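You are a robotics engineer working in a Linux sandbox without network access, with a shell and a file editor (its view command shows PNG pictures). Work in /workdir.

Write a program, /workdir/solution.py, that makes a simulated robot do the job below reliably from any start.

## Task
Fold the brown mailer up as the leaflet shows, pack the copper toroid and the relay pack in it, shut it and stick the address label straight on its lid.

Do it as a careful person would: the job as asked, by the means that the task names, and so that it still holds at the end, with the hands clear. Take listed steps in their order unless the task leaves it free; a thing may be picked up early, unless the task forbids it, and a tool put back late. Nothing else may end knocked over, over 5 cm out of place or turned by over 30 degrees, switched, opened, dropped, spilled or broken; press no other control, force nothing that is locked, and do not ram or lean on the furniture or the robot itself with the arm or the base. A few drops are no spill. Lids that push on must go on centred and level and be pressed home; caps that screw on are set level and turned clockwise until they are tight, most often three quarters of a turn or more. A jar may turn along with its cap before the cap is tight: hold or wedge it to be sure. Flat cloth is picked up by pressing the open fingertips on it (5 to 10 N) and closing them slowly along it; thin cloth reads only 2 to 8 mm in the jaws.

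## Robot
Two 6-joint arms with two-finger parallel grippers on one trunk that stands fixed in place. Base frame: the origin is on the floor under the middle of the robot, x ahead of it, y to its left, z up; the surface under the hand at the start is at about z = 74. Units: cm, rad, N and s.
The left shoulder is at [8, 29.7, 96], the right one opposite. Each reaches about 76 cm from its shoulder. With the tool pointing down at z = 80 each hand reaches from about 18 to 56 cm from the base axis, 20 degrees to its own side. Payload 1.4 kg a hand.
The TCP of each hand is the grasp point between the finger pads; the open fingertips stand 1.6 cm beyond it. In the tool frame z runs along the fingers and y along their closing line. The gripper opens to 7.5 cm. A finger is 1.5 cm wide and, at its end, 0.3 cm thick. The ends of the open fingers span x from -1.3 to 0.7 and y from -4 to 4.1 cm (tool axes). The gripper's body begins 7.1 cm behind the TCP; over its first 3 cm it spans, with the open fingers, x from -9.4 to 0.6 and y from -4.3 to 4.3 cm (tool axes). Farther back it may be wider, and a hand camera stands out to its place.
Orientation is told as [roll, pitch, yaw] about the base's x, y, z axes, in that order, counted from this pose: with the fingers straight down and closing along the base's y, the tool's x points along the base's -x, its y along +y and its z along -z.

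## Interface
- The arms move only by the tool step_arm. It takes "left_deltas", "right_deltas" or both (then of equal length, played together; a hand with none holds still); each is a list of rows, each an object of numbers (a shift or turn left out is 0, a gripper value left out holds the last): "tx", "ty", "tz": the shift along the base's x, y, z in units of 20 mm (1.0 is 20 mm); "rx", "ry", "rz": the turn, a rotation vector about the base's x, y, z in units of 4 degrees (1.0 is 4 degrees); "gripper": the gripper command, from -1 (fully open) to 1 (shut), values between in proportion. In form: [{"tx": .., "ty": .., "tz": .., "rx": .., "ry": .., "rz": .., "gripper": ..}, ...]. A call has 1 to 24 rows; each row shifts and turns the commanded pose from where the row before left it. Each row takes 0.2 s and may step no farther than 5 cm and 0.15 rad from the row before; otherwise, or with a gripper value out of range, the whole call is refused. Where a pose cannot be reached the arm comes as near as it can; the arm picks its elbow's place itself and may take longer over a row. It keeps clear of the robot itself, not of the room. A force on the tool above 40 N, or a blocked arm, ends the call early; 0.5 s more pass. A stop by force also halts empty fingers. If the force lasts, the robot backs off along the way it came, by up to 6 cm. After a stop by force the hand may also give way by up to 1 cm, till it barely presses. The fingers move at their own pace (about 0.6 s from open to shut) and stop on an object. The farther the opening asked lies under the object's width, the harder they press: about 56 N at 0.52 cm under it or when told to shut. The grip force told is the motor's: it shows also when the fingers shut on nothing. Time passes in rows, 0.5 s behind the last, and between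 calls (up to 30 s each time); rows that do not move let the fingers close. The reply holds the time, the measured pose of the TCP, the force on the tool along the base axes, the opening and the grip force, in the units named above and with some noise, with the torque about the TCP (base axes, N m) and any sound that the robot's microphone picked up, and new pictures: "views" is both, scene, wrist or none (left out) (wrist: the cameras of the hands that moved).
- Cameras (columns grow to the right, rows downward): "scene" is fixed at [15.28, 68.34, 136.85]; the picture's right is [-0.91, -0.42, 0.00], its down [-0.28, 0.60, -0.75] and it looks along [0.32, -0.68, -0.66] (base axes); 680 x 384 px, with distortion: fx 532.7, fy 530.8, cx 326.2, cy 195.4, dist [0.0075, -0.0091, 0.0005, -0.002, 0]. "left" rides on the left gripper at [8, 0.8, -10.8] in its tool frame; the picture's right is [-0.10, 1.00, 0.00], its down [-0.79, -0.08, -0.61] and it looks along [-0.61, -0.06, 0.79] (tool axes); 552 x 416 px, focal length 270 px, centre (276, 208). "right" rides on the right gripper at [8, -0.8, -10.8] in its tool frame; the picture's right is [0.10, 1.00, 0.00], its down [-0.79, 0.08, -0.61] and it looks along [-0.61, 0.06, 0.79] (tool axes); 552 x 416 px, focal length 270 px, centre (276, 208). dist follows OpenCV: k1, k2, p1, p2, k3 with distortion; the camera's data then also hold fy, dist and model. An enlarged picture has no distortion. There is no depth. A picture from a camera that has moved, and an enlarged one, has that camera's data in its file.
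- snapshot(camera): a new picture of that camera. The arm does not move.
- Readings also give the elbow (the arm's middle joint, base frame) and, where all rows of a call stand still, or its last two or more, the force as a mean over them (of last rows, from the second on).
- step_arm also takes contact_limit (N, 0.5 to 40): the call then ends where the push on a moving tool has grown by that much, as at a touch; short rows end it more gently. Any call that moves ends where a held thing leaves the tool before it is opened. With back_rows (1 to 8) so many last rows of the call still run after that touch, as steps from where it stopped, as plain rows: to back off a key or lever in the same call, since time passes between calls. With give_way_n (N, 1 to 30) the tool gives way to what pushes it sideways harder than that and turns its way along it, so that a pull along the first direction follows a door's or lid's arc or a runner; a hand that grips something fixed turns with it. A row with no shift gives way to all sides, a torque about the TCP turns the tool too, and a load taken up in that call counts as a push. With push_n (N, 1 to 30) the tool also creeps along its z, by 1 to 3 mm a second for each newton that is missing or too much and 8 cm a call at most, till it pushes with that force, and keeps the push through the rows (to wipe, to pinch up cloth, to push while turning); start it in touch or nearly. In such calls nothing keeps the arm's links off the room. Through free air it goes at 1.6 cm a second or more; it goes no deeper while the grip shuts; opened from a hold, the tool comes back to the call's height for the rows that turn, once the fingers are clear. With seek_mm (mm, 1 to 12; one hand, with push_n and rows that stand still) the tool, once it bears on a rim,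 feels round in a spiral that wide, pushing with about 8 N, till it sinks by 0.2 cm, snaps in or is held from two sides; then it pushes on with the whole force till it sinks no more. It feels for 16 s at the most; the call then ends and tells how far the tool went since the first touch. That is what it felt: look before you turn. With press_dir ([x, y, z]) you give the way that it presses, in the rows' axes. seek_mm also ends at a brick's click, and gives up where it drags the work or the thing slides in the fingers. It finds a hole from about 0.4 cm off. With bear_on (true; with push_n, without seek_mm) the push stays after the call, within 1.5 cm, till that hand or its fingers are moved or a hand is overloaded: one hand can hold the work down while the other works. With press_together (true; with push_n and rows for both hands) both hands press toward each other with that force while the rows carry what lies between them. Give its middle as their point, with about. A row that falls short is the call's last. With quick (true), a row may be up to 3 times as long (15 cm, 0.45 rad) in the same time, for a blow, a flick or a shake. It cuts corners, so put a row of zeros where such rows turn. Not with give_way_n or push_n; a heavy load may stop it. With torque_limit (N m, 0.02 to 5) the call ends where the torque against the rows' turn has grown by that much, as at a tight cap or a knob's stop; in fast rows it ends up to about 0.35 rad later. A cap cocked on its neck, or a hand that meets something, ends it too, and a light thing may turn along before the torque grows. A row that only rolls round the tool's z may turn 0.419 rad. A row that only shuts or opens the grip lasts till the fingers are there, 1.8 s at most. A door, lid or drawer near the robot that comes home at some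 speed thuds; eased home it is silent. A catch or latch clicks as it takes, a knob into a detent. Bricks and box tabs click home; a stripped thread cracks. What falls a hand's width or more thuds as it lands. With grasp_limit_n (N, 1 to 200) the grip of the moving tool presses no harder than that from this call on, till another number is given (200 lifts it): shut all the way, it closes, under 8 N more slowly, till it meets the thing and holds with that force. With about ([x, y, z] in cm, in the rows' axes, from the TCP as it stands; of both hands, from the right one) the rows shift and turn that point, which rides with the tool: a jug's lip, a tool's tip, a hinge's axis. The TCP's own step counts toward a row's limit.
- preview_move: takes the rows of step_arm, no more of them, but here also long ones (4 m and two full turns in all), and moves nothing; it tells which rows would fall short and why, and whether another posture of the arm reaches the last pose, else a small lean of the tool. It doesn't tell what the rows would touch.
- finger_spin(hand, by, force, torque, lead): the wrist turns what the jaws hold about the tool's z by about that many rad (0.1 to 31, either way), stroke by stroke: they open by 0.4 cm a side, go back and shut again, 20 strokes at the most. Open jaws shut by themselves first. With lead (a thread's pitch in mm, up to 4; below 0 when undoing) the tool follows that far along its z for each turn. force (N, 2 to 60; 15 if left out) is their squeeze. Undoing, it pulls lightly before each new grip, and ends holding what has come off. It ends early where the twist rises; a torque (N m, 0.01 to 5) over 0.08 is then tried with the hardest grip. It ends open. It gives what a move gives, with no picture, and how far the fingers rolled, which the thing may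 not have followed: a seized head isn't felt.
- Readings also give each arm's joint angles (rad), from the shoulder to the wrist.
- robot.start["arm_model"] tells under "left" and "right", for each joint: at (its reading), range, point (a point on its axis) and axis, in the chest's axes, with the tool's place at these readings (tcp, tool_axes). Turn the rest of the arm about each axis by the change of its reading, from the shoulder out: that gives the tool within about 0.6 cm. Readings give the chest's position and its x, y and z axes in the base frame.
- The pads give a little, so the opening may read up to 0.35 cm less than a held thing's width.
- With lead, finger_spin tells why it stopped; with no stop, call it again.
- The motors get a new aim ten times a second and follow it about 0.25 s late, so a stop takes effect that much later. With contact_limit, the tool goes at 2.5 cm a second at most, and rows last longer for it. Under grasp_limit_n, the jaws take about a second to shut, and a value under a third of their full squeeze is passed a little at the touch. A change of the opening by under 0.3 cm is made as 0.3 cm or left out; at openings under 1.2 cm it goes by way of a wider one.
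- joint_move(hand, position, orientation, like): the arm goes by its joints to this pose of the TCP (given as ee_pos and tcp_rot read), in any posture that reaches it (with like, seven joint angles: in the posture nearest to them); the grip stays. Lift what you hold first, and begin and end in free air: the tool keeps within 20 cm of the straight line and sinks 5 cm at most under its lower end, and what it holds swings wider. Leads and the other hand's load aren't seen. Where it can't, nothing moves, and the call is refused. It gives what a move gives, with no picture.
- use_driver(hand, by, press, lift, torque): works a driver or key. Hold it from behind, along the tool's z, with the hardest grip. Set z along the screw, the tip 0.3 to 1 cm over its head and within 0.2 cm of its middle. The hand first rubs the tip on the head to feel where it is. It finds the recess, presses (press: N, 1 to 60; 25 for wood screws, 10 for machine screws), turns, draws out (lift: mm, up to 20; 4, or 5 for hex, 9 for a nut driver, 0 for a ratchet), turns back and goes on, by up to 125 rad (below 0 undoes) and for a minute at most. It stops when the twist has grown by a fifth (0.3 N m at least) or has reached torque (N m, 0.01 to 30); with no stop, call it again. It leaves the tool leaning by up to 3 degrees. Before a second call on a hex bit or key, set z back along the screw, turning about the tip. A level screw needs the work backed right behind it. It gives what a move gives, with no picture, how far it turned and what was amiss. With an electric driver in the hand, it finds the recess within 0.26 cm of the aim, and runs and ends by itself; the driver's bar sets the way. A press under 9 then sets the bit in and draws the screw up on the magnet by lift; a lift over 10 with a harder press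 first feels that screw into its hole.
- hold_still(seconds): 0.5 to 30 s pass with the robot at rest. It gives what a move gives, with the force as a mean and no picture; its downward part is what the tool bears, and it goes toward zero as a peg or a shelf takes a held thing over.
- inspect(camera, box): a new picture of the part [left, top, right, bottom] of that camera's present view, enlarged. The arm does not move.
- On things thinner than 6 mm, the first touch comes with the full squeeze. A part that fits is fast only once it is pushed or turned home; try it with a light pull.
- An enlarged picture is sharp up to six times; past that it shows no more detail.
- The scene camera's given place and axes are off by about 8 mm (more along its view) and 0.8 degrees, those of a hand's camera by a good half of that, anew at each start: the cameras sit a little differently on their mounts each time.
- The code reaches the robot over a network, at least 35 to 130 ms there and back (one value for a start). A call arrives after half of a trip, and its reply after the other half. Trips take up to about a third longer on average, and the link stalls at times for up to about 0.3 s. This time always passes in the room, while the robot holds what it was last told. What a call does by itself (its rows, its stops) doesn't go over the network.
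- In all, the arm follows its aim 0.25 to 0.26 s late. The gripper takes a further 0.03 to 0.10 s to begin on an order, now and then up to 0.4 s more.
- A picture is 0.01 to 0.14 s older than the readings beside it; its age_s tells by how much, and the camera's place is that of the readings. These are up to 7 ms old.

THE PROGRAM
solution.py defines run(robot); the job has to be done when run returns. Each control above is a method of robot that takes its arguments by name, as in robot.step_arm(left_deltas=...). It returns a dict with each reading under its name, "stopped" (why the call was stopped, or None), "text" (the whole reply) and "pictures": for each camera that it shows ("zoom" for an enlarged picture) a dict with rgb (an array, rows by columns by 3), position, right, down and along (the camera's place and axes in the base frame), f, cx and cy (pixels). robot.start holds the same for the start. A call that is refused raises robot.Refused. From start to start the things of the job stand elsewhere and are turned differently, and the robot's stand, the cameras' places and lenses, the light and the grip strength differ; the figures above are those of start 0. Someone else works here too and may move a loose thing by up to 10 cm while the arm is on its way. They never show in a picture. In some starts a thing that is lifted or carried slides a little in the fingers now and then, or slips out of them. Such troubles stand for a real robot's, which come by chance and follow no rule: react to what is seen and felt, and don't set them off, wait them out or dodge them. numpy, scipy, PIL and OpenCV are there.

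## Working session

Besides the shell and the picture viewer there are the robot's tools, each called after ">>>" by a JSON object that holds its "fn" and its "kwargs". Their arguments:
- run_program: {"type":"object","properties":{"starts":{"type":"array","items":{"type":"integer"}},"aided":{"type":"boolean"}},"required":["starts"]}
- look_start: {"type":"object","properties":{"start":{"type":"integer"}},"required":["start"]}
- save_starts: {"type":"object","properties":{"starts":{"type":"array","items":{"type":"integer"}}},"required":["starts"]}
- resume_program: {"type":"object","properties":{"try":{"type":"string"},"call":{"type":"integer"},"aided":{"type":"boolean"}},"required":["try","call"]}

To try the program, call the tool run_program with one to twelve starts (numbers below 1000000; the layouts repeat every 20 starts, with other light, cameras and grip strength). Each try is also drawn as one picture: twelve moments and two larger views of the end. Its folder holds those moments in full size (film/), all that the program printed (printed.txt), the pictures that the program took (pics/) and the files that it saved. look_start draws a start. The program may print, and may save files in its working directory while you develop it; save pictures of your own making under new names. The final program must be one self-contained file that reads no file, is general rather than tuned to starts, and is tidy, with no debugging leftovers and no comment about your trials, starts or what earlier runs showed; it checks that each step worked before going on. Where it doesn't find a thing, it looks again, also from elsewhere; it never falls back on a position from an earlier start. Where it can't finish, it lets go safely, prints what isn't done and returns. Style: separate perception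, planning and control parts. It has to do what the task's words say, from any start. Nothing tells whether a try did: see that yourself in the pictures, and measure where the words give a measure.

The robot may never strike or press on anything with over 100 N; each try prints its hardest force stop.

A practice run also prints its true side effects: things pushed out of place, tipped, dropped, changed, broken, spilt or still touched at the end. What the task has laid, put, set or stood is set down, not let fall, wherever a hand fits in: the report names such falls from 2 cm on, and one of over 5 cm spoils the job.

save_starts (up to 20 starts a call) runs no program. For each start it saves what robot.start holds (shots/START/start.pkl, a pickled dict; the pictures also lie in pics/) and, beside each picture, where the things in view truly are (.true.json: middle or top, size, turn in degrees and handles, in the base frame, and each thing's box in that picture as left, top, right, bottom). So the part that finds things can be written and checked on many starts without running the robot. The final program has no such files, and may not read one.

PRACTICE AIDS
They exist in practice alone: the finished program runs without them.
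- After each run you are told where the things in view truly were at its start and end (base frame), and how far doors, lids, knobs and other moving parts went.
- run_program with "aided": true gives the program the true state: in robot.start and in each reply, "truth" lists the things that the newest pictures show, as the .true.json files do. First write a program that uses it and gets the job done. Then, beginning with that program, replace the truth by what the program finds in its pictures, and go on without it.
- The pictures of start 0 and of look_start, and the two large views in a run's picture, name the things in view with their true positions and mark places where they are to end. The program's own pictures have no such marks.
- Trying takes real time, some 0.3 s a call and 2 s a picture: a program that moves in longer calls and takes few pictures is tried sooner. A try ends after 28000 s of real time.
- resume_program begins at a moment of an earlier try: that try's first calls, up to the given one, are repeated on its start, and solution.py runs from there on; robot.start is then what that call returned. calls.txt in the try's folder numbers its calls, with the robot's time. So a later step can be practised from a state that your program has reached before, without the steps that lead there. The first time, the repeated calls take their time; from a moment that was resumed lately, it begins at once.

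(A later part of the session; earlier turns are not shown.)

```bash
cd /workdir; cat src/50_folding.py
```

```text
# ---------------------------------------------------------------- control: working on the card


class Bench:
    """Both hands at work on the mailer."""

    def __init__(self, rig, watcher):
        self.rig, self.belief, self.room, self.arms = rig, rig.belief, rig.room, rig.arms
        self.watcher, self.holding, self.misses = watcher, {}, collections.Counter()

    def play(self, frame, options=None, **paths):
        self.rig.play({hand: [step.within(frame) for step in path] for hand, path in paths.items()}, **options or {})

    def slide(self, plan):
        """Slides the mailer along a path under the fingertips."""
        hand, tools = plan.hand, [frame @ plan.hold for frame in plan.path]
        self.rig.travel({hand: OPEN}, **{hand: raised(tools[0], 4), OTHER[hand]: rest_pose(OTHER[hand])})
        self.rig.settle(hand, within=0.25, tries=2)
        self.watcher.look(hand)
        self.rig.play({hand: [Step(raised(tools[0], z)) for z in (2.5, 1.2)] + touch_down(tools[0], plan.PRESS)})
        held = inv(self.arms[hand].tool) @ self.belief.box
        pull = lambda a, b: plan.PRESS * (0.25 * (b[:3, 3] - a[:3, 3]) / max(gap(a, b)[0], 1) - Z)
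        self.rig.play({hand: [Step(b, force=pull(a, b)) for a, b in zip(tools, tools[1:])]})
        last = Step(tools[-1], force=pull(*tools[-2:]))
        for _ in range(3):
            end = self.arms[hand].tool @ held
            end = level(*end[:2, 3], yaw_of(end))
            self.note("slid", hand, at=np.r_[end[:2, 3], deg(yaw_of(end))], to=np.r_[plan.path[-1][:2, 3], deg(yaw_of(plan.path[-1]))])
            if gap(end, plan.path[-1])[0] < 0.4:
                break
            last = Step(last.target, force=last.force + 1.5 * np.clip(plan.path[-1][:3, 3] - end[:3, 3], -1.5, 1.5))
            self.rig.play({hand: [last] * 2})
        self.belief.put(end, 0.8, 5)
        self.let_go(hand, 4)

    def carry(self, plan):
        """Slides the mailer to a new place by its front wall."""
        hand, grip, goal = plan.hand, plan.grip, plan.goal
        self.take_hold(hand, grip, **{OTHER[hand]: rest_pose(OTHER[hand])})
        self.rig.play({hand: [Step(frame @ grip.tool) for frame in frames_between(self.holding[hand][0], goal)]})
        self.rig.settle(hand, within=0.2, tries=2)
        self.belief.put(goal, 0.6, 3)
        self.holding[hand] = (goal, grip)

    def tip(self, hand, frame, own=(0, 0, TIP)):
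        """Where a point of the tool is, in the mailer's frame."""
        return apply(inv(frame) @ self.arms[hand].tool, own)

    def stand_on(self, plan, frame, start, at):
        """Touches down gently; returns the press to ask for so that the force read comes to the plan's."""
        gentle = plan.PRESS - 7
        self.play(frame, **{plan.hand: touch_down(start, gentle, at)})
        return float(np.clip(plan.PRESS + gentle - self.rig.reply[plan.hand + "_wrist_force"][2], gentle, plan.PRESS + 2))

    def catch_edge(self, plan, frame):
        """Shuts the fingers on a flat edge, each time with their tips levelled a little differently; returns the tool's
        pose and the press."""
        hand = plan.hand
        start = plan.start(0, rad(plan.TILTS[self.misses[hand] % len(plan.TILTS)]))
        self.rig.go(speed=1, **{hand: frame @ raised(start, 0.7)})
        self.rig.settle(hand, within=0.06)
        press = self.stand_on(plan, frame, start, plan.middle)
        step = Step(start, 6.0, -Z * press, plan.middle)
        self.play(frame, dict(grasp_limit_n=13), **{hand: [step] * 5})
        self.note("catch", hand, misses=self.misses[hand])
        if self.arms[hand].opening < 6.7:
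            self.misses[hand] += 1
            self.open_pinch(hand, frame, step)
            raise Trouble("the fingers did not catch the edge")
        return start, press

    def pinch(self, plan):
        """Raises a panel's edge with one hand."""
        hand, name, other = plan.hand, plan.edge.name, OTHER[plan.hand]
        self.rig.travel({hand: OPEN}, **{hand: self.belief.box @ raised(plan.start(0), 3.5), other: rest_pose(other)})
        self.watcher.look(hand)
        frame, angle = self.belief.box, max(slope(self.belief.angles, name), 0)
        rolls = np.linspace(0, plan.roll, math.ceil(plan.roll / plan.PACE) + 1)
        if angle < rad(4):
            start, press = self.catch_edge(plan, frame)
            path, squeeze = plan.rolling(start, rolls[1:], press + 2), 13
        else:
            start = plan.start(angle, rad(0.7))
            self.rig.go(speed=1, **{hand: frame @ raised(start, 0.7)})
            press = self.stand_on(plan, frame, start, plan.standing)
            path, squeeze = plan.rolling(start, np.r_[0, 0, 0, rolls, plan.roll], press + 2), 8
        self.play(frame, dict(grasp_limit_n=squeeze), **{hand: path})
        self.note("rolled", hand)
        self.open_pinch(hand, frame, path[-1])
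        self.belief.expect(name, deg(self.belief.angles[name]) + 12, 8)

    def fold_over(self, plan, end=143, dwell=8):
        """Pushes a raised panel over to an angle, so that its crease takes a set."""
        hand, holder, edge, frame = plan.hand, OTHER[plan.hand], plan.edge, self.belief.box
        start = self.belief.angles[edge.name]
        depth = min(plan.DEPTH, edge.length * math.sin(start) - 0.4)
        self.rig.travel(dict.fromkeys(HANDS, 0), **{hand: frame @ plan.tool(start, -1.5, 1.0), holder: frame @ plan.hold.approach})
        path = [Step(plan.tool(start, depth * k, beyond)) for k, beyond in ((0, 0.9), (1, 0.9), (1, 0.7), (1, 0.4), (1, 0.1))]
        path += [Step(plan.tool(start, depth), force=-edge.out * push) for push in (1.5, 3)]
        self.play(frame, **{hand: path, holder: plan.hold.taking()})
        self.holding[holder] = (frame, plan.hold)
        angles = np.r_[np.arange(deg(start) + 5, 55, 5), np.arange(max(60, deg(start) + 5), end, 9), end]
        extra = 0.0
        for part in np.split(angles, np.searchsorted(angles, [65, 100, 130])):
            path = [Step(plan.tool(rad(a), depth), force=edge.direction(rad(a + 90)) * edge.moment / (edge.length - depth)
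                         - edge.out * (np.interp(a, [30, 70], [3, 0]) + extra * math.sin(rad(a))) - Z * np.interp(a, [140, 175], [0, 5]))
                    for a in part]
            if path:
                self.play(frame, **{hand: path})
                lag = self.tip(hand, frame, plan.corner) - apply(path[-1].target, plan.corner)
                extra += 1.5 * (lag @ edge.out) * (part[-1] > 80)
                self.note("at", hand, angle=part[-1], lag=lag)
        self.rig.robot.hold_still(seconds=dwell)
        path = [Step(plan.tool(rad(a), depth)) for a in np.arange(end - 14, 75, -14)]
        self.play(frame, **{hand: path + [Step(pose(edge.out * 0.5 * k + Z * 0.9 * k) @ path[-1].target) for k in (1, 2, 3)]})
        self.belief.nudged(0.2, 1)
        self.belief.expect(edge.name, 0.56 * end, 7)

    def take_hold(self, holder, hold, widths=None, **goals):
        """Brings the holding hand to its hold, unless it is there already; the other hand goes to its goal."""
        widths = dict(widths or {})
        there = holder in self.holding and gap(self.holding[holder][1].tool, hold.tool)[0] < 0.1
        self.release(*goals, *[] if there else [holder])
        if not there:
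            widths[holder], goals[holder] = hold.width, self.belief.box @ hold.approach
        if goals:
            self.rig.travel(widths, **goals)
        if not there:
            self.rig.settle(holder, within=0.15, tries=2)
            self.watcher.look(holder)
            self.play(self.belief.box, **{holder: hold.taking()})
            self.holding[holder] = (self.belief.box, hold)
            self.belief.nudged(0.2, 1.5)
            if isinstance(hold, FrontGrip):
                self.belief.expect("front", 89, 2)
        if OTHER[holder] in widths:
            self.rig.settle(OTHER[holder], within=0.25, tries=2)
            self.watcher.look(OTHER[holder])

    def release(self, *hands):
        """Takes these hands off the mailer, if they hold it."""
        held = {hand: self.holding.pop(hand) for hand in hands if hand in self.holding}
        for part in (lambda hold: hold.loosening(), lambda hold: hold.leaving()):
            paths = {hand: [step.within(frame) for step in part(hold)] for hand, (frame, hold) in held.items() if part(hold)}
            if paths:
                self.rig.play(paths)
        for _, hold in held.values():
            if isinstance(hold, FrontGrip) and not self.watcher.locked:
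                self.belief.expect("front", deg(hold.wall), 4)

    def reach_in(self, plan):
        first = plan.stages[0]
        self.play(self.belief.box, **{plan.hand: [Step(plan.drawn_back(first, share)) for share in (0.75, 0.5, 0.3, 0.15, 0, 0)]})

    def push(self, plan, dwell=0):
        first = plan.stages[0]
        self.take_hold(OTHER[plan.hand], plan.hold, {plan.hand: first.width}, **{plan.hand: self.belief.box @ plan.drawn_back(first)})
        self.reach_in(plan)
        self.sweep(plan)
        self.come_back(plan, dwell)

    def swing(self, plan, dwell):
        """Creases a panel by gripping it and turning it about its hinge."""
        hand, (first, gripped) = plan.hand, plan.stages[:2]
        self.take_hold(OTHER[hand], plan.hold, {hand: first.width}, **{hand: self.belief.box @ plan.drawn_back(first)})
        self.reach_in(plan)
        self.play(self.belief.box, **{hand: [plan.step(gripped)] * 4})
        self.note("gripped", hand)
        if self.arms[hand].opening < 0.1:
            raise Trouble(f"the fingers missed the {plan.panel}")
        self.sweep(plan, 1, feedback=plan.panel.endswith("wing"))
        self.come_back(plan, dwell)
        self.release(OTHER[hand])
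        self.belief.nudged(0.5, 2)

    def roll(self, plan):
        """Raises a side wall, rolls its strip over the ears and presses the tab home."""
        side, holder, s = plan.hand, OTHER[plan.hand], SIDES[plan.hand]
        axes = plan.stages[0].axes
        under = lambda out, height=0.0: placed(axes, vec(s * (19.2 + out), -2.6, 0.9 + height), tip_corner(axes, -Z))
        self.take_hold(holder, plan.hold, {side: 0}, **{side: self.belief.box @ under(3.5, 2)})
        frame, grip = self.belief.box, self.holding[holder][1]
        own = lambda steps: [step.within(inv(frame) @ self.holding[holder][0]) for step in steps]
        self.play(frame, **{holder: own(grip.lifting((3, 7, 11, 15, 19, 19))),
                            side: [Step(under(3.5, height)) for height in (1.5, 1, 0.6, 0.3, 0.1, 0)]})
        self.rig.settle(*HANDS, within=0.15, tries=2)
        self.play(frame, **{side: [Step(under(out)) for out in (2.6, 1.7, 0.8, 0)]})
        self.note("under", side)
        self.play(frame, **{holder: own(grip.lifting((15, 11, 7, 3, 0)) + [Step(grip.tool, force=grip.force)]),
                            side: [plan.step(stage) for stage in plan.between(*plan.stages[:2], 0.7)]})
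        self.sweep(plan, 1, feedback=False)
        self.note("curled", side)
        self.belief.nudged(0.4, 1.5)
        self.seat_tab(side, frame, plan.stages[-1].axes)
        for part in ("outer", "top", "inner", "front ear", "back ear"):
            self.belief.expect(f"{side} {part}", 89.5, 1)
            self.watcher.locked.add(f"{side} {part}")
        self.belief.expect("front", 88, 3)

    def seat_tab(self, side, frame, axes):
        """Squeezes a rolled wall and strokes it downward until its tab clicks."""
        astride, clicks = lambda z: placed(axes, vec(SIDES[side] * 8.4, 0, z), (0, 0, TIP)), self.rig.clicks
        self.play(frame, **{side: [Step(astride(1.6), 1.7)] * 2 + [Step(astride(1.9), 0)] * 4})
        for squeeze in (6, 7.5, 5):
            self.play(frame, dict(grasp_limit_n=squeeze), **{side: [Step(astride(1.9), 0)] * 6})
            self.note("light", side)
            if self.arms[side].opening < 0.6:
                break
            self.play(frame, **{side: [Step(astride(z), 0, -Z * squeeze * k) for z, k in ((1.6, 0.3), (1.3, 0.6), (1, 0.9), (0.7, 1.2), (0.7, 1.2))]})
            self.note("stroked", side)
            self.play(frame, dict(grasp_limit_n=200), **{side: [Step(astride(1.2), 0)] + [Step(astride(1.2), 1.6)] * 3})
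            if self.rig.clicks > clicks:
                break
            self.play(frame, **{side: [Step(astride(1.9), 1.6)] * 2 + [Step(astride(1.9), 0)] * 4})
        self.play(frame, dict(grasp_limit_n=200), **{side: [Step(astride(1.4) @ pose(-Z * back), 3) for back in (0, 0, 1, 3, 5, 7)]})
        if self.rig.clicks == clicks:
            raise Trouble(f"the {side} wall's tab did not click")

    def shut(self, plan):
        """Leads the creased tuck in behind the front wall and presses the lid down."""
        hand, holder = plan.hand, OTHER[plan.hand]
        self.take_hold(holder, plan.hold, {hand: plan.WIDE}, **{hand: self.belief.box @ plan.approach})
        frame = self.belief.box
        try:
            self.play(frame, **{hand: plan.bending})
            self.note("wedged", hand)
            self.keep_to(hand, frame, plan.leaning)
            self.note("leaned", hand)
            self.release(holder)
            self.keep_to(hand, frame, plan.leading)
            self.note("led", hand)
            self.play(frame, **{hand: plan.pressing})
            self.note("pressed", hand)
            if self.tip(hand, frame, plan.pressing[-1].at)[2] > HEIGHT + 1.1:
                raise Trouble("the lid did not go down")
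            self.rig.robot.hold_still(seconds=30)
            for name in ("lid", "tuck", "left wing", "right wing"):
                self.belief.expect(name, 90, 3)
        finally:
            self.belief.nudged(0.5, 2)
            self.let_go(hand, 3, OPEN)
            self.rig.rise(hand, TABLE_Z + 19)

    def press_lid(self, hand, hold):
        """Holds the lid down until its crease has taken a set."""
        self.rig.travel({hand: 0}, **{hand: self.belief.box @ raised(hold.tool, 4.5), OTHER[hand]: rest_pose(OTHER[hand])})
        self.play(self.belief.box, **{hand: [Step(raised(hold.tool, z), force=-Z * 3) for z in (3.5, 2.7, 2, 1.5)] + hold.taking()})
        self.rig.robot.hold_still(seconds=30)
        self.note("pressed", hand)
        self.play(self.belief.box, **{hand: hold.leaving()})
        self.belief.expect("lid", 87, 4)

    def keep_to(self, hand, frame, path):
        """Plays a path bit by bit, pushing the harder the farther the fingers trail it."""
        more = np.zeros(3)
        for first in range(0, len(path), 2):
            part = path[first:first + 2]
            for _ in range(4):
                self.play(frame, **{hand: [Step(step.target, step.width, step.force + more, step.at) for step in part]})
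                part = part[-1:]
                lag = apply(part[0].target, part[0].at) - self.tip(hand, frame, part[0].at)
                more = more + Push.GAIN * lag
                if np.linalg.norm(lag) < 0.25:
                    break
            self.note("kept", hand, lag=lag, more=more)
            if np.linalg.norm(lag) > 0.9:
                raise Trouble("something is in the hand's way")

    def raise_back_wall(self, push, pinch):
        """One hand lifts the flat back wall a little by its ear; the other slips a finger under the tuck and lifts it over."""
        self.rig.travel({pinch.hand: OPEN, push.hand: 0}, **{pinch.hand: self.belief.box @ raised(pinch.start(0), 3.5),
                                                             push.hand: self.belief.box @ push.drawn_back(push.stages[0])})
        self.watcher.look(*HANDS)
        frame = self.belief.box
        start, press = self.catch_edge(pinch, frame)
        path = pinch.rolling(start, rad([2.5, 5.5, 8]), press + 2)
        self.play(frame, dict(grasp_limit_n=13), **{pinch.hand: path})
        self.note("pinched", pinch.hand)
        if self.arms[pinch.hand].opening < 6.3:
            self.misses[pinch.hand] += 1
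            self.open_pinch(pinch.hand, frame, path[-1])
            raise Trouble("the back wall slipped from the fingers")
        self.reach_in(push)
        self.open_pinch(pinch.hand, frame, path[-1])
        self.belief.expect("back", 4, 4)
        self.take_hold(pinch.hand, push.hold)
        self.sweep(push)
        self.come_back(push, 0)

    def open_pinch(self, hand, frame, last):
        self.play(frame, dict(grasp_limit_n=200), **{hand: [Step(last.target, width, last.force * k, last.at) for width, k in
                                                            ((last.width, 0.6), (OPEN, 0.5), (OPEN, 0.4), (OPEN, 0))]
                                                     + [Step(raised(last.target, z)) for z in (0.5, 1.5, 3)]})
        self.belief.nudged(0.4, 2)

    def act(self, plan, stages, more=np.zeros(3), then=()):
        """Takes the working hand through these stages of a push, and the holding hand along if it has to tilt the mailer."""
        paths = {plan.hand: [step.within(self.belief.box) for step in [plan.step(stage, more) for stage in stages] + list(then)]}
        if "tilt" in stages[0].angles:
            frame, grip = self.holding[OTHER[plan.hand]]
            paths[OTHER[plan.hand]] = [step.within(frame) for step in grip.lifting([stage.angles["tilt"] for stage in stages])]
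        self.rig.play(paths)

    def sweep(self, plan, first=0, feedback=True):
        """Carries out a push from one of its stages on; the holding hand stays down."""
        hand, frame = plan.hand, self.belief.box
        more = np.zeros(3)
        for a, b in zip(plan.stages[first:], plan.stages[first + 1:]):
            stages = plan.between(a, b)
            for _ in range(1 + plan.CORRECTIONS):
                self.act(plan, stages, more)
                lag = apply(plan.step(b).target, plan.tip(b)) - self.tip(hand, frame, plan.tip(b))
                more, stages = more + plan.GAIN * feedback * lag, [b]
                more *= min(1.0, 5 / (np.linalg.norm(more) + 1e-9))
                if (abs(lag @ plan.normal(b)) < 0.45 and np.linalg.norm(lag) < 0.8) or not feedback:
                    break
            self.note("at", hand, angles=np.array(list(b.angles.values())), lag=lag, more=more)

    def come_back(self, plan, dwell):
        """Lets the crease take its set, and follows the panel back."""
        hand, frame = plan.hand, self.belief.box
        if dwell:
            self.rig.robot.hold_still(seconds=dwell)
        self.note("pushed", hand)
        stages = plan.stages[-1:] + plan.returns
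        self.act(plan, [stage for a, b in zip(stages, stages[1:]) for stage in plan.between(a, b, 2.0)])
        self.play(frame, **{hand: [Step(plan.drawn_back(stages[-1], share)) for share in (0, 0.2, 0.5, 1)]})
        self.belief.nudged(0.2, 1)
        for name, angle in stages[-1].angles.items():
            if name in HINGES and abs(rad(angle) - self.belief.angles[name]) > rad(3):
                self.belief.expect(name, angle, 8)

    def let_go(self, hand, height, width=None):
        goal = self.arms[hand].goal
        self.rig.play({hand: [Step(goal, force=-Z * press) for press in (4, 0)] + [Step(raised(goal, z), width) for z in (0.5, 1.5, height)]})

    def back_off(self):
        """After trouble: lets go of whatever the hands hold or press on, and draws them back."""
        card = cKDTree(apply(self.belief.box, mailer_points(self.belief.angles)))
        for hand in sorted(HANDS, key=lambda hand: hand in self.holding):
            arm = self.arms[hand]
            try:
                if hand in self.holding:
                    self.release(hand)
                elif card.query(apply(arm.tool, FINGERTIP))[0] < 3 or apply(arm.tool, FINGERTIP)[2] < TABLE_Z + 3:
                    width = min(max(arm.opening + 1.5, 2.5), OPEN)
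                    self.rig.play({hand: [Step(arm.tool @ pose(-Z * back), width) for back in (0, 0.3, 1, 2.5, 4, 5.5)]}, grasp_limit_n=200)
            except Trouble:
                self.rig.reset_command(hand)
        self.belief.nudged(0.8, 4)

    def note(self, *_, **__):
        pass
```

```bash
cd /workdir; cat src/45_watching.py; cat src/38_things.py
```

```text
# ---------------------------------------------------------------- control: looking

ITEMS = (RELAY, TOROID)


class Watcher:
    """Takes the cameras to where they are needed, and keeps track of where things are."""

    def __init__(self, rig):
        self.rig, self.belief, self.room, self.arms = rig, rig.belief, rig.room, rig.arms
        self.scene = Picture(rig.robot.start["pictures"]["scene"], "scene")
        self.places, self.label, self.locked = {}, None, set()

    @property
    def table(self):
        return self.room.things["table"]

    def note_item(self, item, frame):
        self.places[item], self.room.things[item.name] = frame, item.block(frame)

    def forget_item(self, item):
        self.places.pop(item, None)
        self.room.things.pop(item.name, None)

    def note_label(self, frame):
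        self.label, self.room.things["feeder"] = frame, feeder_block(frame)

    def pictures(self, *hands):
        for hand in hands:
            self.belief.hand_moved(hand)
        return [self.rig.picture(hand) for hand in hands]

    def close_up(self, source, points):
        """An enlarged picture of the part of a camera's view that holds these points, or None if they are outside it."""
        view = self.scene if source == "scene" else self.rig.wrap_picture(self.rig.robot.start["pictures"][source], source)
        self.belief.place_camera(view)
        pixels = view.project(points)
        half = view.size / 2 * np.clip((np.ptp(pixels, axis=0) / view.size).max(), 0.17, 1)
        middle = (pixels.min(0) + pixels.max(0)) / 2
        if np.any(np.abs(middle - view.size / 2) > view.size / 2):
            return None
        middle = np.clip(middle, half, view.size - half)
        return self.rig.picture(source, np.r_[middle - half, middle + half])

    def tour(self, shift):
        """Pictures of the whole table from both hands."""
        pictures = []
        for poses in survey_poses(shift):
            self.rig.travel(dict.fromkeys(HANDS, 0), **poses)
            pictures += self.pictures(*HANDS)
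        return pictures

    def on_table(self, point):
        return self.table.edge < point[0] < 80 and abs(point[1]) < 55

    def find_mounts(self):
        """Learns where each camera sits on its hand from the fingertips, as two close-ups with different grounds show them."""
        seen = {hand: [] for hand in HANDS}
        for poses in itertools.chain(survey_poses(4), survey_poses(0), [{hand: rest_pose(hand) for hand in HANDS}]):
            self.rig.travel(dict.fromkeys(seen, OPEN), **poses)
            for hand in list(seen):
                arm = self.arms[hand]
                mount = find_fingertips(self.rig.picture(hand, [156, 115, 396, 245]), arm.mount) if arm.opening > OPEN - 0.1 else None
                if mount is not None and any(gap(mount, other)[0] < 0.12 for other in seen[hand]):
                    arm.mount = mount
                    del seen[hand]
                elif mount is not None:
                    seen[hand].append(mount)
            if not seen:
                break

    def survey(self):
        """Finds the flat blank, the table's bounds, the items and the label."""
        for shift in (0, 4, 2, 6):
            self.belief.forget()
            self.room.things.clear()
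            seen = self.tour(shift)
            pictures = [self.rig.picture("scene")] + seen
            if not fit_blank(self.belief, pictures):
                continue
            self.room.things["table"] = Table(seen, self.belief.box)
            label, frames = find_label(seen, self.table.edge), [item.find(pictures, self.on_table) for item in ITEMS]
            if any(frame is None for frame in frames + [label]) or out_of_place(self.belief, seen, self.table):
                continue
            self.note_label(label)
            for item, frame in zip(ITEMS, frames):
                self.note_item(item, frame)
            self.table.clear(np.min([thing.distance(TABLE_GRID) for thing in self.room.without("table").things.values()], 0) < 3)
            return
        raise Trouble("the things of the job were not all found")

    def calibrate(self):
        """Learns the arms' errors from varied views of the flat blank."""
        middle = np.clip(self.belief.box[:3, 3], [34, -8, TABLE_Z], [42, 8, TABLE_Z])
        for hand in HANDS:
            for tool in calibration_poses(self.room, hand, middle):
                self.visit(hand, tool)
                self.look(hand)

    def look(self, *hands):
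        """Refines the mailer's pose from where these hands are."""
        pictures, before = self.pictures(*hands), self.belief.copy()
        fit_mailer(self.belief, pictures)
        if out_of_place(self.belief, pictures, self.table):
            self.belief.take_over(before)
            raise Trouble("the mailer is not where it was")

    def overview(self):
        """Pictures of the whole mailer: from both hands, and from the scene camera if it has it in view."""
        self.rig.travel(dict.fromkeys(HANDS, 0), **vantages(self.room, self.belief.box, self.belief.angles))
        points = apply(self.belief.box, mailer_points(self.belief.angles))
        scene = self.close_up("scene", np.vstack([points + 5 * way for way in (X, -X, Y, -Y, Z)]))
        return self.pictures(*HANDS) + ([] if scene is None else [scene])

    def observe(self, hinges=()):
        """Measures the mailer anew, when these of its hinges may have come to any angle."""
        free = [name for name in HINGES if name not in self.locked]
        self.belief.loosen([self.belief.hinge(name) for name in free], rad(1.5))
        self.belief.nudged(0.15, 0.7)
        pictures, before = self.overview(), self.belief.copy()
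        reassess(self.belief, pictures, [name for name in free if name in hinges])
        for search in ([], free, free):
            if not out_of_place(self.belief, pictures[:2], self.table):
                break
            self.belief.take_over(before)
            self.belief.nudged(1, 4)
            relocate(self.belief, pictures[:2])
            pictures = self.overview() if gap(self.belief.box, before.box)[0] > 2 else pictures
            reassess(self.belief, pictures, [name for name in free if name in hinges or name in search])
        if out_of_place(self.belief, pictures[:2], self.table):
            raise Trouble("the mailer was not found again")
        for item, place in list(self.places.items()):
            frame = item.find(pictures, lambda point: np.linalg.norm(point - place[:3, 3]) < 13)
            if frame is not None and gap(frame, place)[0] > 2:
                self.note_item(item, frame)

    def sight_item(self, item, hand):
        """Whether a hand's camera shows an item near its noted place; notes the new one."""
        place = self.places[item][:3, 3]
        frame = item.find(self.pictures(hand), lambda point: np.linalg.norm(point - place) < 13)
        if frame is not None:
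            self.note_item(item, frame)
        return frame is not None

    def search_item(self, item):
        """Looks all over the table for an item."""
        self.forget_item(item)
        for shift in (0, 4):
            frame = item.find(self.tour(shift) + [self.rig.picture("scene")], self.on_table)
            if frame is not None:
                return self.note_item(item, frame)
        raise Trouble(f"the {item.name} was not found")

    def vantage(self, hand, frame, bearings, elevations, distances):
        """A pose from which a hand sees a frame's origin; the bearings count from its x."""
        card = apply(self.belief.box, mailer_points(self.belief.angles))
        return vantage(self.room, hand, frame[:3, 3], yaw_of(frame) + rad(np.array(bearings)), elevations, distances, card)

    def visit(self, hand, tool):
        self.rig.travel({hand: 0}, **{hand: tool, OTHER[hand]: rest_pose(OTHER[hand])})

    def over_lid(self, hand):
        return self.vantage(hand, self.belief.box @ LABEL_PLACE, 90 - SIDES[hand] * vec(90, 105, 75, 120, 140), (50, 42, 58), (26, 30))

    def contents(self):
        """The items that are seen to lie in the open mailer."""
        self.visit("left", self.vantage("left", self.belief.box, (-110, -90, -130, -150, 180), (72, 66, 60), (30, 27)))
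        picture, = self.pictures("left")
        return [item for item in ITEMS if item.lies_in(picture, self.belief.box)]

    def label_on_lid(self):
        self.visit("left", self.over_lid("left"))
        self.look("left")
        label = self.sight_label("left", self.belief.box @ LABEL_PLACE)
        if label is None:
            raise Trouble("the label is not on the lid")
        return label

    def sight_label(self, hand, frame, ranging=False):
        """The label's pose as a hand's camera shows it near a frame, or None."""
        picture = self.close_up(hand, apply(frame, 2 * LABEL_HALF * np.array([X, -X, Y, -Y])))
        found, share = (None, 0) if picture is None else fit_label(picture, frame, ranging)
        return found if share > 0.6 else None

    def find_label_again(self):
        """Measures the label on its feeder from nearby; if it is not there, looks all over the table."""
        for shift in (None, 0, 4):
            label = self.label if shift is None else find_label(self.tour(shift), self.table.edge)
            if label is not None:
                self.note_label(label)
                self.visit("right", self.vantage("right", label, (-90, -65, -115, -40, -140, 0, 180), (55, 65, 45), (25, 29)))
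                label = self.sight_label("right", label)
                if label is not None:
                    return self.note_label(label)
        raise Trouble("the label was not found")
# ---------------------------------------------------------------- planning: moving the items and the label

FINGERTIP = vec(0, 0, TIP)


def glide(room, hand, start, end):
    """Tool poses up to the last of two, with the fingertips on a straight line and the wrist turning within its range."""
    (first, last), tips = room.postures(hand, [start, end]).q, [apply(tool, FINGERTIP) for tool in (start, end)]
    count = math.ceil(max(np.linalg.norm(tips[1] - tips[0]) / 1.8, np.abs(last - first).max() / 0.08, 1))
    return [placed(room.kinematics[hand].chain(first + share * (last - first))[0][:3, :3], tips[0] + share * (tips[1] - tips[0]),
                   FINGERTIP) for share in np.arange(1, count) / count] + [end]


class Transfer:
    """Takes an item by its sides and sets it down elsewhere. In its frames x points to the camera's side."""

    LOW, HIGH = 2.6, 7.8  # heights at which it passes over the other item, and over the mailer's walls
    PLAY = 0.6  # by which the fingers open to let go

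    def __init__(self, hand, item, frame, turn, lean):
        self.hand, self.item, self.turn = hand, item, level(0, 0, rad(turn), 0)
        self.width = 2 * item.half[int(turn % 180 == 0)]
        axes = aimed(Z + X * math.tan(rad(lean)), X)
        centred = placed(axes, np.zeros(3), (-0.15, 0, TIP - 0.6))
        self.grip = raised(centred, 0.2 - apply(centred, tip_corner(axes, -Z))[2])
        self.aim(frame)

    def aim(self, frame):
        self.taking = frame @ self.turn @ self.grip
        self.approach = self.taking @ pose(-7.5 * Z)

    def taken(self, tool):
        """Allows for where along the item the fingers have really shut."""
        along = self.grip[:3, :3] @ inv(self.taking)[:3, :3] @ (tool - self.taking)[:3, 3] * X
        self.grip = pose(along) @ self.grip

    def can_take(self, room, card):
        return room.allows(self.hand, [Step(tool, OPEN) for tool in (self.approach, blend(self.approach, self.taking, 0.5), self.taking)], card)

    def above(self, height):
        return self.target @ pose(height * Z) @ self.grip

    def can_bring(self, room, card, target, gate=None):
        """Whether it can be set down in a frame, passing high over a gate if one is given; plans the way."""
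        self.target, self.height = target, self.LOW if gate is None else self.HIGH
        stroke = [Step(self.above(0) @ pose(-Z * back), self.width + self.PLAY) for back in (0, self.height + 1)]
        if not room.allows(self.hand, stroke, card):
            return False
        corners = [raised(self.taking, self.LOW), self.above(self.height)]
        if gate is not None:
            over = pose(gate - target[:3, 3]) @ self.above(0)
            corners[1:1] = [raised(over, self.LOW), raised(over, self.height)]
        self.way = corners[:1] + [tool for a, b in zip(corners, corners[1:]) for tool in glide(room, self.hand, a, b)]
        hull = np.vstack([apply(tool @ inv(self.turn @ self.grip), self.item.hull) for tool in self.way])
        if min(thing.distance(hull).min() for thing in room.things.values()) < 0.4 or (len(card) and cKDTree(card).query(hull)[0].min() < 0.8):
            return False
        return room.allows(self.hand, [Step(tool, self.width) for tool in self.way[::2] + [self.above(self.height / 2)]], card)

    @property
    def result(self):
        """The item's pose afterwards."""
        frame = self.target @ inv(self.turn)
        return level(*frame[:2, 3], 0 if self.item.round else yaw_of(frame))


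def takings(room, item, frame, card, leans, turns=()):
    """The ways to take an item that there is room for, the preferred ones first."""
    for hand in HANDS:
        toward = room.kinematics[hand].points[0] - frame[:3, 3]
        facing = lambda turn: abs(wrap(yaw_of(frame) + rad(turn) - math.atan2(toward[1], toward[0])))
        for group in ([range(0, 360, 30)] if item.round else [(0, 180), turns]):
            for lean in leans:
                ways = (Transfer(hand, item, frame, turn, lean) for turn in sorted(group, key=facing)[:5])
                yield from (way for way in ways if way.can_take(room, card))


PACKED_AT = {RELAY: -2.8, TOROID: 3.8}


def plan_packing(room, item, frame, box, angles):
    """A transfer of an item into the open mailer, or None. The hand leans away from the lid; lid and walls may give a little."""
    card = standing_card(box, [{**angles, "front": rad(83), "back": rad(85), "lid": min(angles["lid"], 0) - rad(3)}])
    room, lean = room.without(item.name), rad(12)
    for way in takings(room, item, frame, card, (14, 24, 33)):
        side = SIDES[way.hand]
        target = box @ pose((PACKED_AT[item], 1.0, CARD + way.width / 2 * math.sin(lean)), rot(X * lean) @ rot(Z * math.pi * (side < 0)))
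        if way.can_bring(room, card, target, apply(box, vec(16.5 * side, -1.5, CARD))):
            return way
    return None


def parking_spots(room, near, kept_clear):
    """Free spots on the left of the table that lie apart from some points, the better ones first."""
    spots = np.array([(x, y, TABLE_Z) for x in np.arange(max(room.things["table"].edge + 6, 26), 53, 3) for y in np.arange(24, 47, 2.75)])
    spots = spots[np.min([thing.distance(spots) for thing in room.things.values()], 0) > 6.5]
    apart = cKDTree(kept_clear).query(spots)[0]
    cost = -3 * np.minimum(apart, 12) + 0.1 * np.linalg.norm(spots - near, axis=1) + 0.3 * np.linalg.norm(spots[:, :2] - [36, 36], axis=1)
    return spots[np.argsort(cost)]


def plan_parking(room, item, frame, kept_clear):
    """A transfer of an item to a spot that is out of the way and easy to reach, or None."""
    room, card = room.without(item.name), np.zeros((0, 3))
    spots = parking_spots(room, frame[:3, 3], kept_clear)[:8]
    for way in itertools.islice(takings(room, item, frame, card, (8, 20, 32, 42, 52), (90, 270)), 12):
        for spot in spots:
            for bearing in (180, 150, 210, 120, 240) if way.width < 5 else (110, 250, 90, 270):
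                if way.can_bring(room, card, level(*spot[:2], rad(bearing))):
                    return way
    return None


def plan_layout(room, box, places):
    """The best frame for folding the flat blank, the points that it covers there and on its way, and the items that
    have to be moved first."""
    bare, flat = room.without(*(item.name for item in places)), dict.fromkeys(HINGES, 0.0)
    walled = {**flat, **{name: rad(88) for name in HINGES if name in ("front", "back") or name.endswith("ear")}}
    rolled = {**walled, **{name: rad(90) for side in SIDES for name in family(side + " outer")}}
    home = best_frame(bare, BEST_PLACE, walled, lambda frame: fitting(bare, frame, both_rolls(walled), walled, "left outer"))
    home = BEST_PLACE if home is None else home
    first = best_frame(bare, home, flat, lambda frame: fitting(bare, frame, front_wall_raisings(flat), flat, "front"))
    path = plan_slide(bare, box, home if first is None else first, flat)
    worked, passed = (np.vstack([apply(frame, BLANK[::3]) for frame in frames]) for frames in ([home, path[-1]], path))
    apart = lambda place, points: np.linalg.norm(points - place[:3, 3], axis=1).min()
    return home, np.vstack([worked, passed]), [item for item, place in places.items() if apart(place, worked) < 8
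                                               or apart(place, passed) < 5.5 or plan_packing(room, item, place, home, rolled) is None]


LABEL_PLACE = pose((1.2, 0.15, HEIGHT + CARD))  # on the shut lid


class Peel:
    """Takes the label by its free edge. Poses are in the label's frame."""

    OPENING = 2.6

    def __init__(self, hand, camera, slant, pitch):
        self.hand, self.axes = hand, rot(X * rad(-pitch)) @ rot(Z * rad(slant)) @ aimed(-Y, camera * X)
        self.grip = self.tool(0, -1.75, 0)
        self.approach = self.grip @ pose(-3.2 * Z)
        self.viewing = raised(self.grip @ pose(-6.5 * Z), 1.5)
        self.camera, self.laying = camera, self.tool(0, -1.75, 0.2, 3)
        self.lifting = [self.tool(0, -1.75 - back, up) for back, up in ((0.2, 0.6), (0.6, 1.4), (1.3, 2.4), (3, 3.4), (5, 4))]
        self.leaving = [self.tool(0, -1.75 - back, 0.55 + 0.3 * back, 3) for back in np.arange(0, 4.1, 0.3)] + [self.tool(0, -7, 4, 3)]

    def tool(self, along, inward, up, dip=0):
        return placed(rot(X * rad(-dip)) @ self.axes, vec(along, inward, up), FINGERTIP)

    def loosening(self, way):
        """Poses that pull the label sideways until its glue lets go."""
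        return [self.tool(way * self.camera * along, -1.75, 0.2) for along in (0.3, 0.6, 0.9, 1.2, 1.5, 1.8, 2.1, 2.4, 2.4)]

    def can_take(self, room, label):
        tools = [self.viewing, self.approach, self.grip, self.loosening(1)[-1], self.loosening(-1)[-1], self.lifting[-1]]
        return room.allows(self.hand, [Step(label @ tool, self.OPENING) for tool in tools], None)

    def can_lay(self, room, box, angles):
        """Whether both hands have room at the lid; chooses the pose of the one that presses the label on."""
        stroke = [Step(LABEL_PLACE @ tool, 1.0) for tool in (raised(self.grip, 3), self.grip, self.leaving[0], self.leaving[-1])]
        if not room.allows(self.hand, [step.within(box) for step in stroke], None):
            return False
        holder = OTHER[self.hand]
        spot = apply(LABEL_PLACE, vec(2.3 * SIDES[holder], 1.2, 0))[:2]
        self.hold = choose_hold(room, holder, box, lid_presses(holder, box, spot, 13), stroke, [angles])
        return self.hold is not None


def peels():
    return [Peel("right", camera, slant, pitch) for pitch in (25, 35, 45) for slant in (0, 22, -22, 45, -45) for camera in (1, -1)]
```

```bash
cd /workdir; cat exp/f1.py; cat runs/125_start34/out.txt | head -70; tail -12 runs/124_start34/log.txt
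```

```text
def run(robot):
    spy=Spy(robot); job=Job(spy); rig=job.rig; D=[]
    def raw(arm,q,n=2):
        target=arm.kinematics.chain(q)[0]; rows=[]
        for i in range(n):
            t=target; shift=(t[:3,3]-arm.command[:3,3])/2; turn=deg(rotvec(t[:3,:3]@arm.command[:3,:3].T))/4; arm.command=t
            rows.append(dict(zip(("tx","ty","tz","rx","ry","rz"),map(float,np.r_[shift,turn]))))
        return rows
    lab=level(57.3,-29,rad(-109),87); box=level(38,0,rad(-91),86)
    P=Peel("right",1,0,25); P2=Peel("right",-1,22,35)
    R=[lab@P.grip,box@P.grip,box@P2.grip,pose((36,-8,90),TOOL_DOWN)]
    L=[pose((36,35,84),aimed(Z-.25*X,-X)),pose((48,25,84),aimed(Z-.14*X,-X)),pose((30,32,86),aimed(Z+.5*Y,Y)),pose((36,28,88),aimed(Z+1.2*Y-.3*X,-X))]
    try:
      for k,(r,l) in enumerate(zip(R,L)):
        tg={h:t for h,t in (('right',r),('left',l)) if rig.room.postures(h,t).margin>rad(5)}
        print(k,list(tg)); rig.travel(dict.fromkeys(HANDS,0),**tg)
        arms=[rig.arms[h] for h in tg]
        def rec(tag):
            for a in arms:
                K=a.kinematics; w=-100*gravity_torques(*K.chain(a.aim))/K.STIFFNESS
                D.append(dict(k=k,hand=a.hand,tag=tag,q=a.q.copy(),aim=a.aim.copy(),cmd=K.solve(a.command,a.q)[0],drive=a.drive.copy(),trim=a.trim.copy(),w=w,miss=a.miss,jr=np.array(rig.reply[a.hand+'_joint angles'])))
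        rec('arrive')
        for i in range(5): rig.settle(*tg,within=0.01,tries=1); rec('settle')
        F={a.hand:JOINT_FRICTION+LOAD_FRICTION*np.abs(D[-len(arms)+i]['w']) for i,a in enumerate(arms)}
        S={a.hand:SAG*D[-len(arms)+i]['w'] for i,a in enumerate(arms)}
        for tag,cs in (('stair',[.6,1.2,1.8,.9,0,-.2,-.4,-.6,-.8,-1,-1.2,-1.4,-1.6,-.8,0,.2,.4,.6,.8,1,1.2,1.4]),('jump',[-.9,.9,-.9,.9,-.6,.6,0])):
            for c in cs:
                rig.send({a.hand:raw(a,a.aim+S[a.hand]+c*F[a.hand]*vec(1,1,-1,1,1,1)) for a in arms}); rec(tag)
    finally: pickle.dump(D,open('D.pkl','wb'))
0 ['right', 'left']
1 ['right', 'left']
2 ['left']
3 ['right', 'left']
749 1303.1 l13r13 [29.98, 12.8, 98.86] w0.00 f[2.8, -2.1, 2.9] | [30.01, -11.38, 98.68] w0.02 f[4.3, 1.1, 2.9]
753 1307.6 l13r13 [36.58, 30.31, 93.74] w0.00 f[-8.0, -0.8, -3.6] | [45.97, -25.02, 94.41] w0.02 f[-9.1, -0.9, -3.4]
755 1310.1 l8r8 [25.25, 27.4, 100.76] w0.00 f[-1.5, 1.7, -3.7] | [25.13, -26.47, 100.94] w0.02 f[3.1, 0.1, 2.3]
758 1313.8 l14r14 [25.5, 27.29, 100.61] w0.00 f[-1.4, 0.5, -4.1] | [25.66, -26.17, 100.91] w0.02 f[1.3, -1.8, -2.3]
761 1316.3 l8r8 [39.38, 24.06, 99.28] w0.00 f[1.4, -0.2, 4.0] | [39.39, -22.92, 99.03] w0.02 f[0.5, -0.9, 3.7]
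764 1319.3 l9r9 [36.62, 30.15, 93.56] w0.00 f[-5.7, -1.0, -3.1] | [55.98, -38.83, 93.89] w0.02 f[-9.7, 2.9, -2.8]
766 1322.5 l11r11 [29.7, 23.14, 98.88] w0.00 f[-0.5, 1.3, -4.8] | [29.44, -22.21, 98.7] w0.02 f[6.5, 0.8, 3.0]
769 1324.8 l8r8 [29.54, 23.32, 98.72] w0.00 f[5.0, -1.6, 1.8] | [29.75, -22.4, 98.77] w0.02 f[5.1, 1.8, 2.1]
772 1327.4 l8r8 [43.28, 20.06, 97.33] w0.00 f[-5.3, 2.6, -3.0] | [43.19, -19.39, 96.85] w0.02 f[-1.4, -2.5, 1.9]
775 1330.4 l9r9 [36.53, 30.18, 93.64] w0.00 f[7.8, -0.3, 1.1] | [55.95, -40.93, 93.83] w0.02 f[-11.3, 4.2, -3.3]
778 1334.5 l15r15 [29.98, 12.96, 98.86] w0.00 f[4.8, -1.8, 2.8] | [29.84, -11.35, 98.56] w0.02 f[5.6, 0.7, 3.7]
783 1338.5 l9r9 [36.57, 30.4, 93.65] w0.00 f[-6.1, 1.0, -2.4] | [37.02, -29.32, 93.97] w0.02 f[-6.1, -1.8, -3.0]
```

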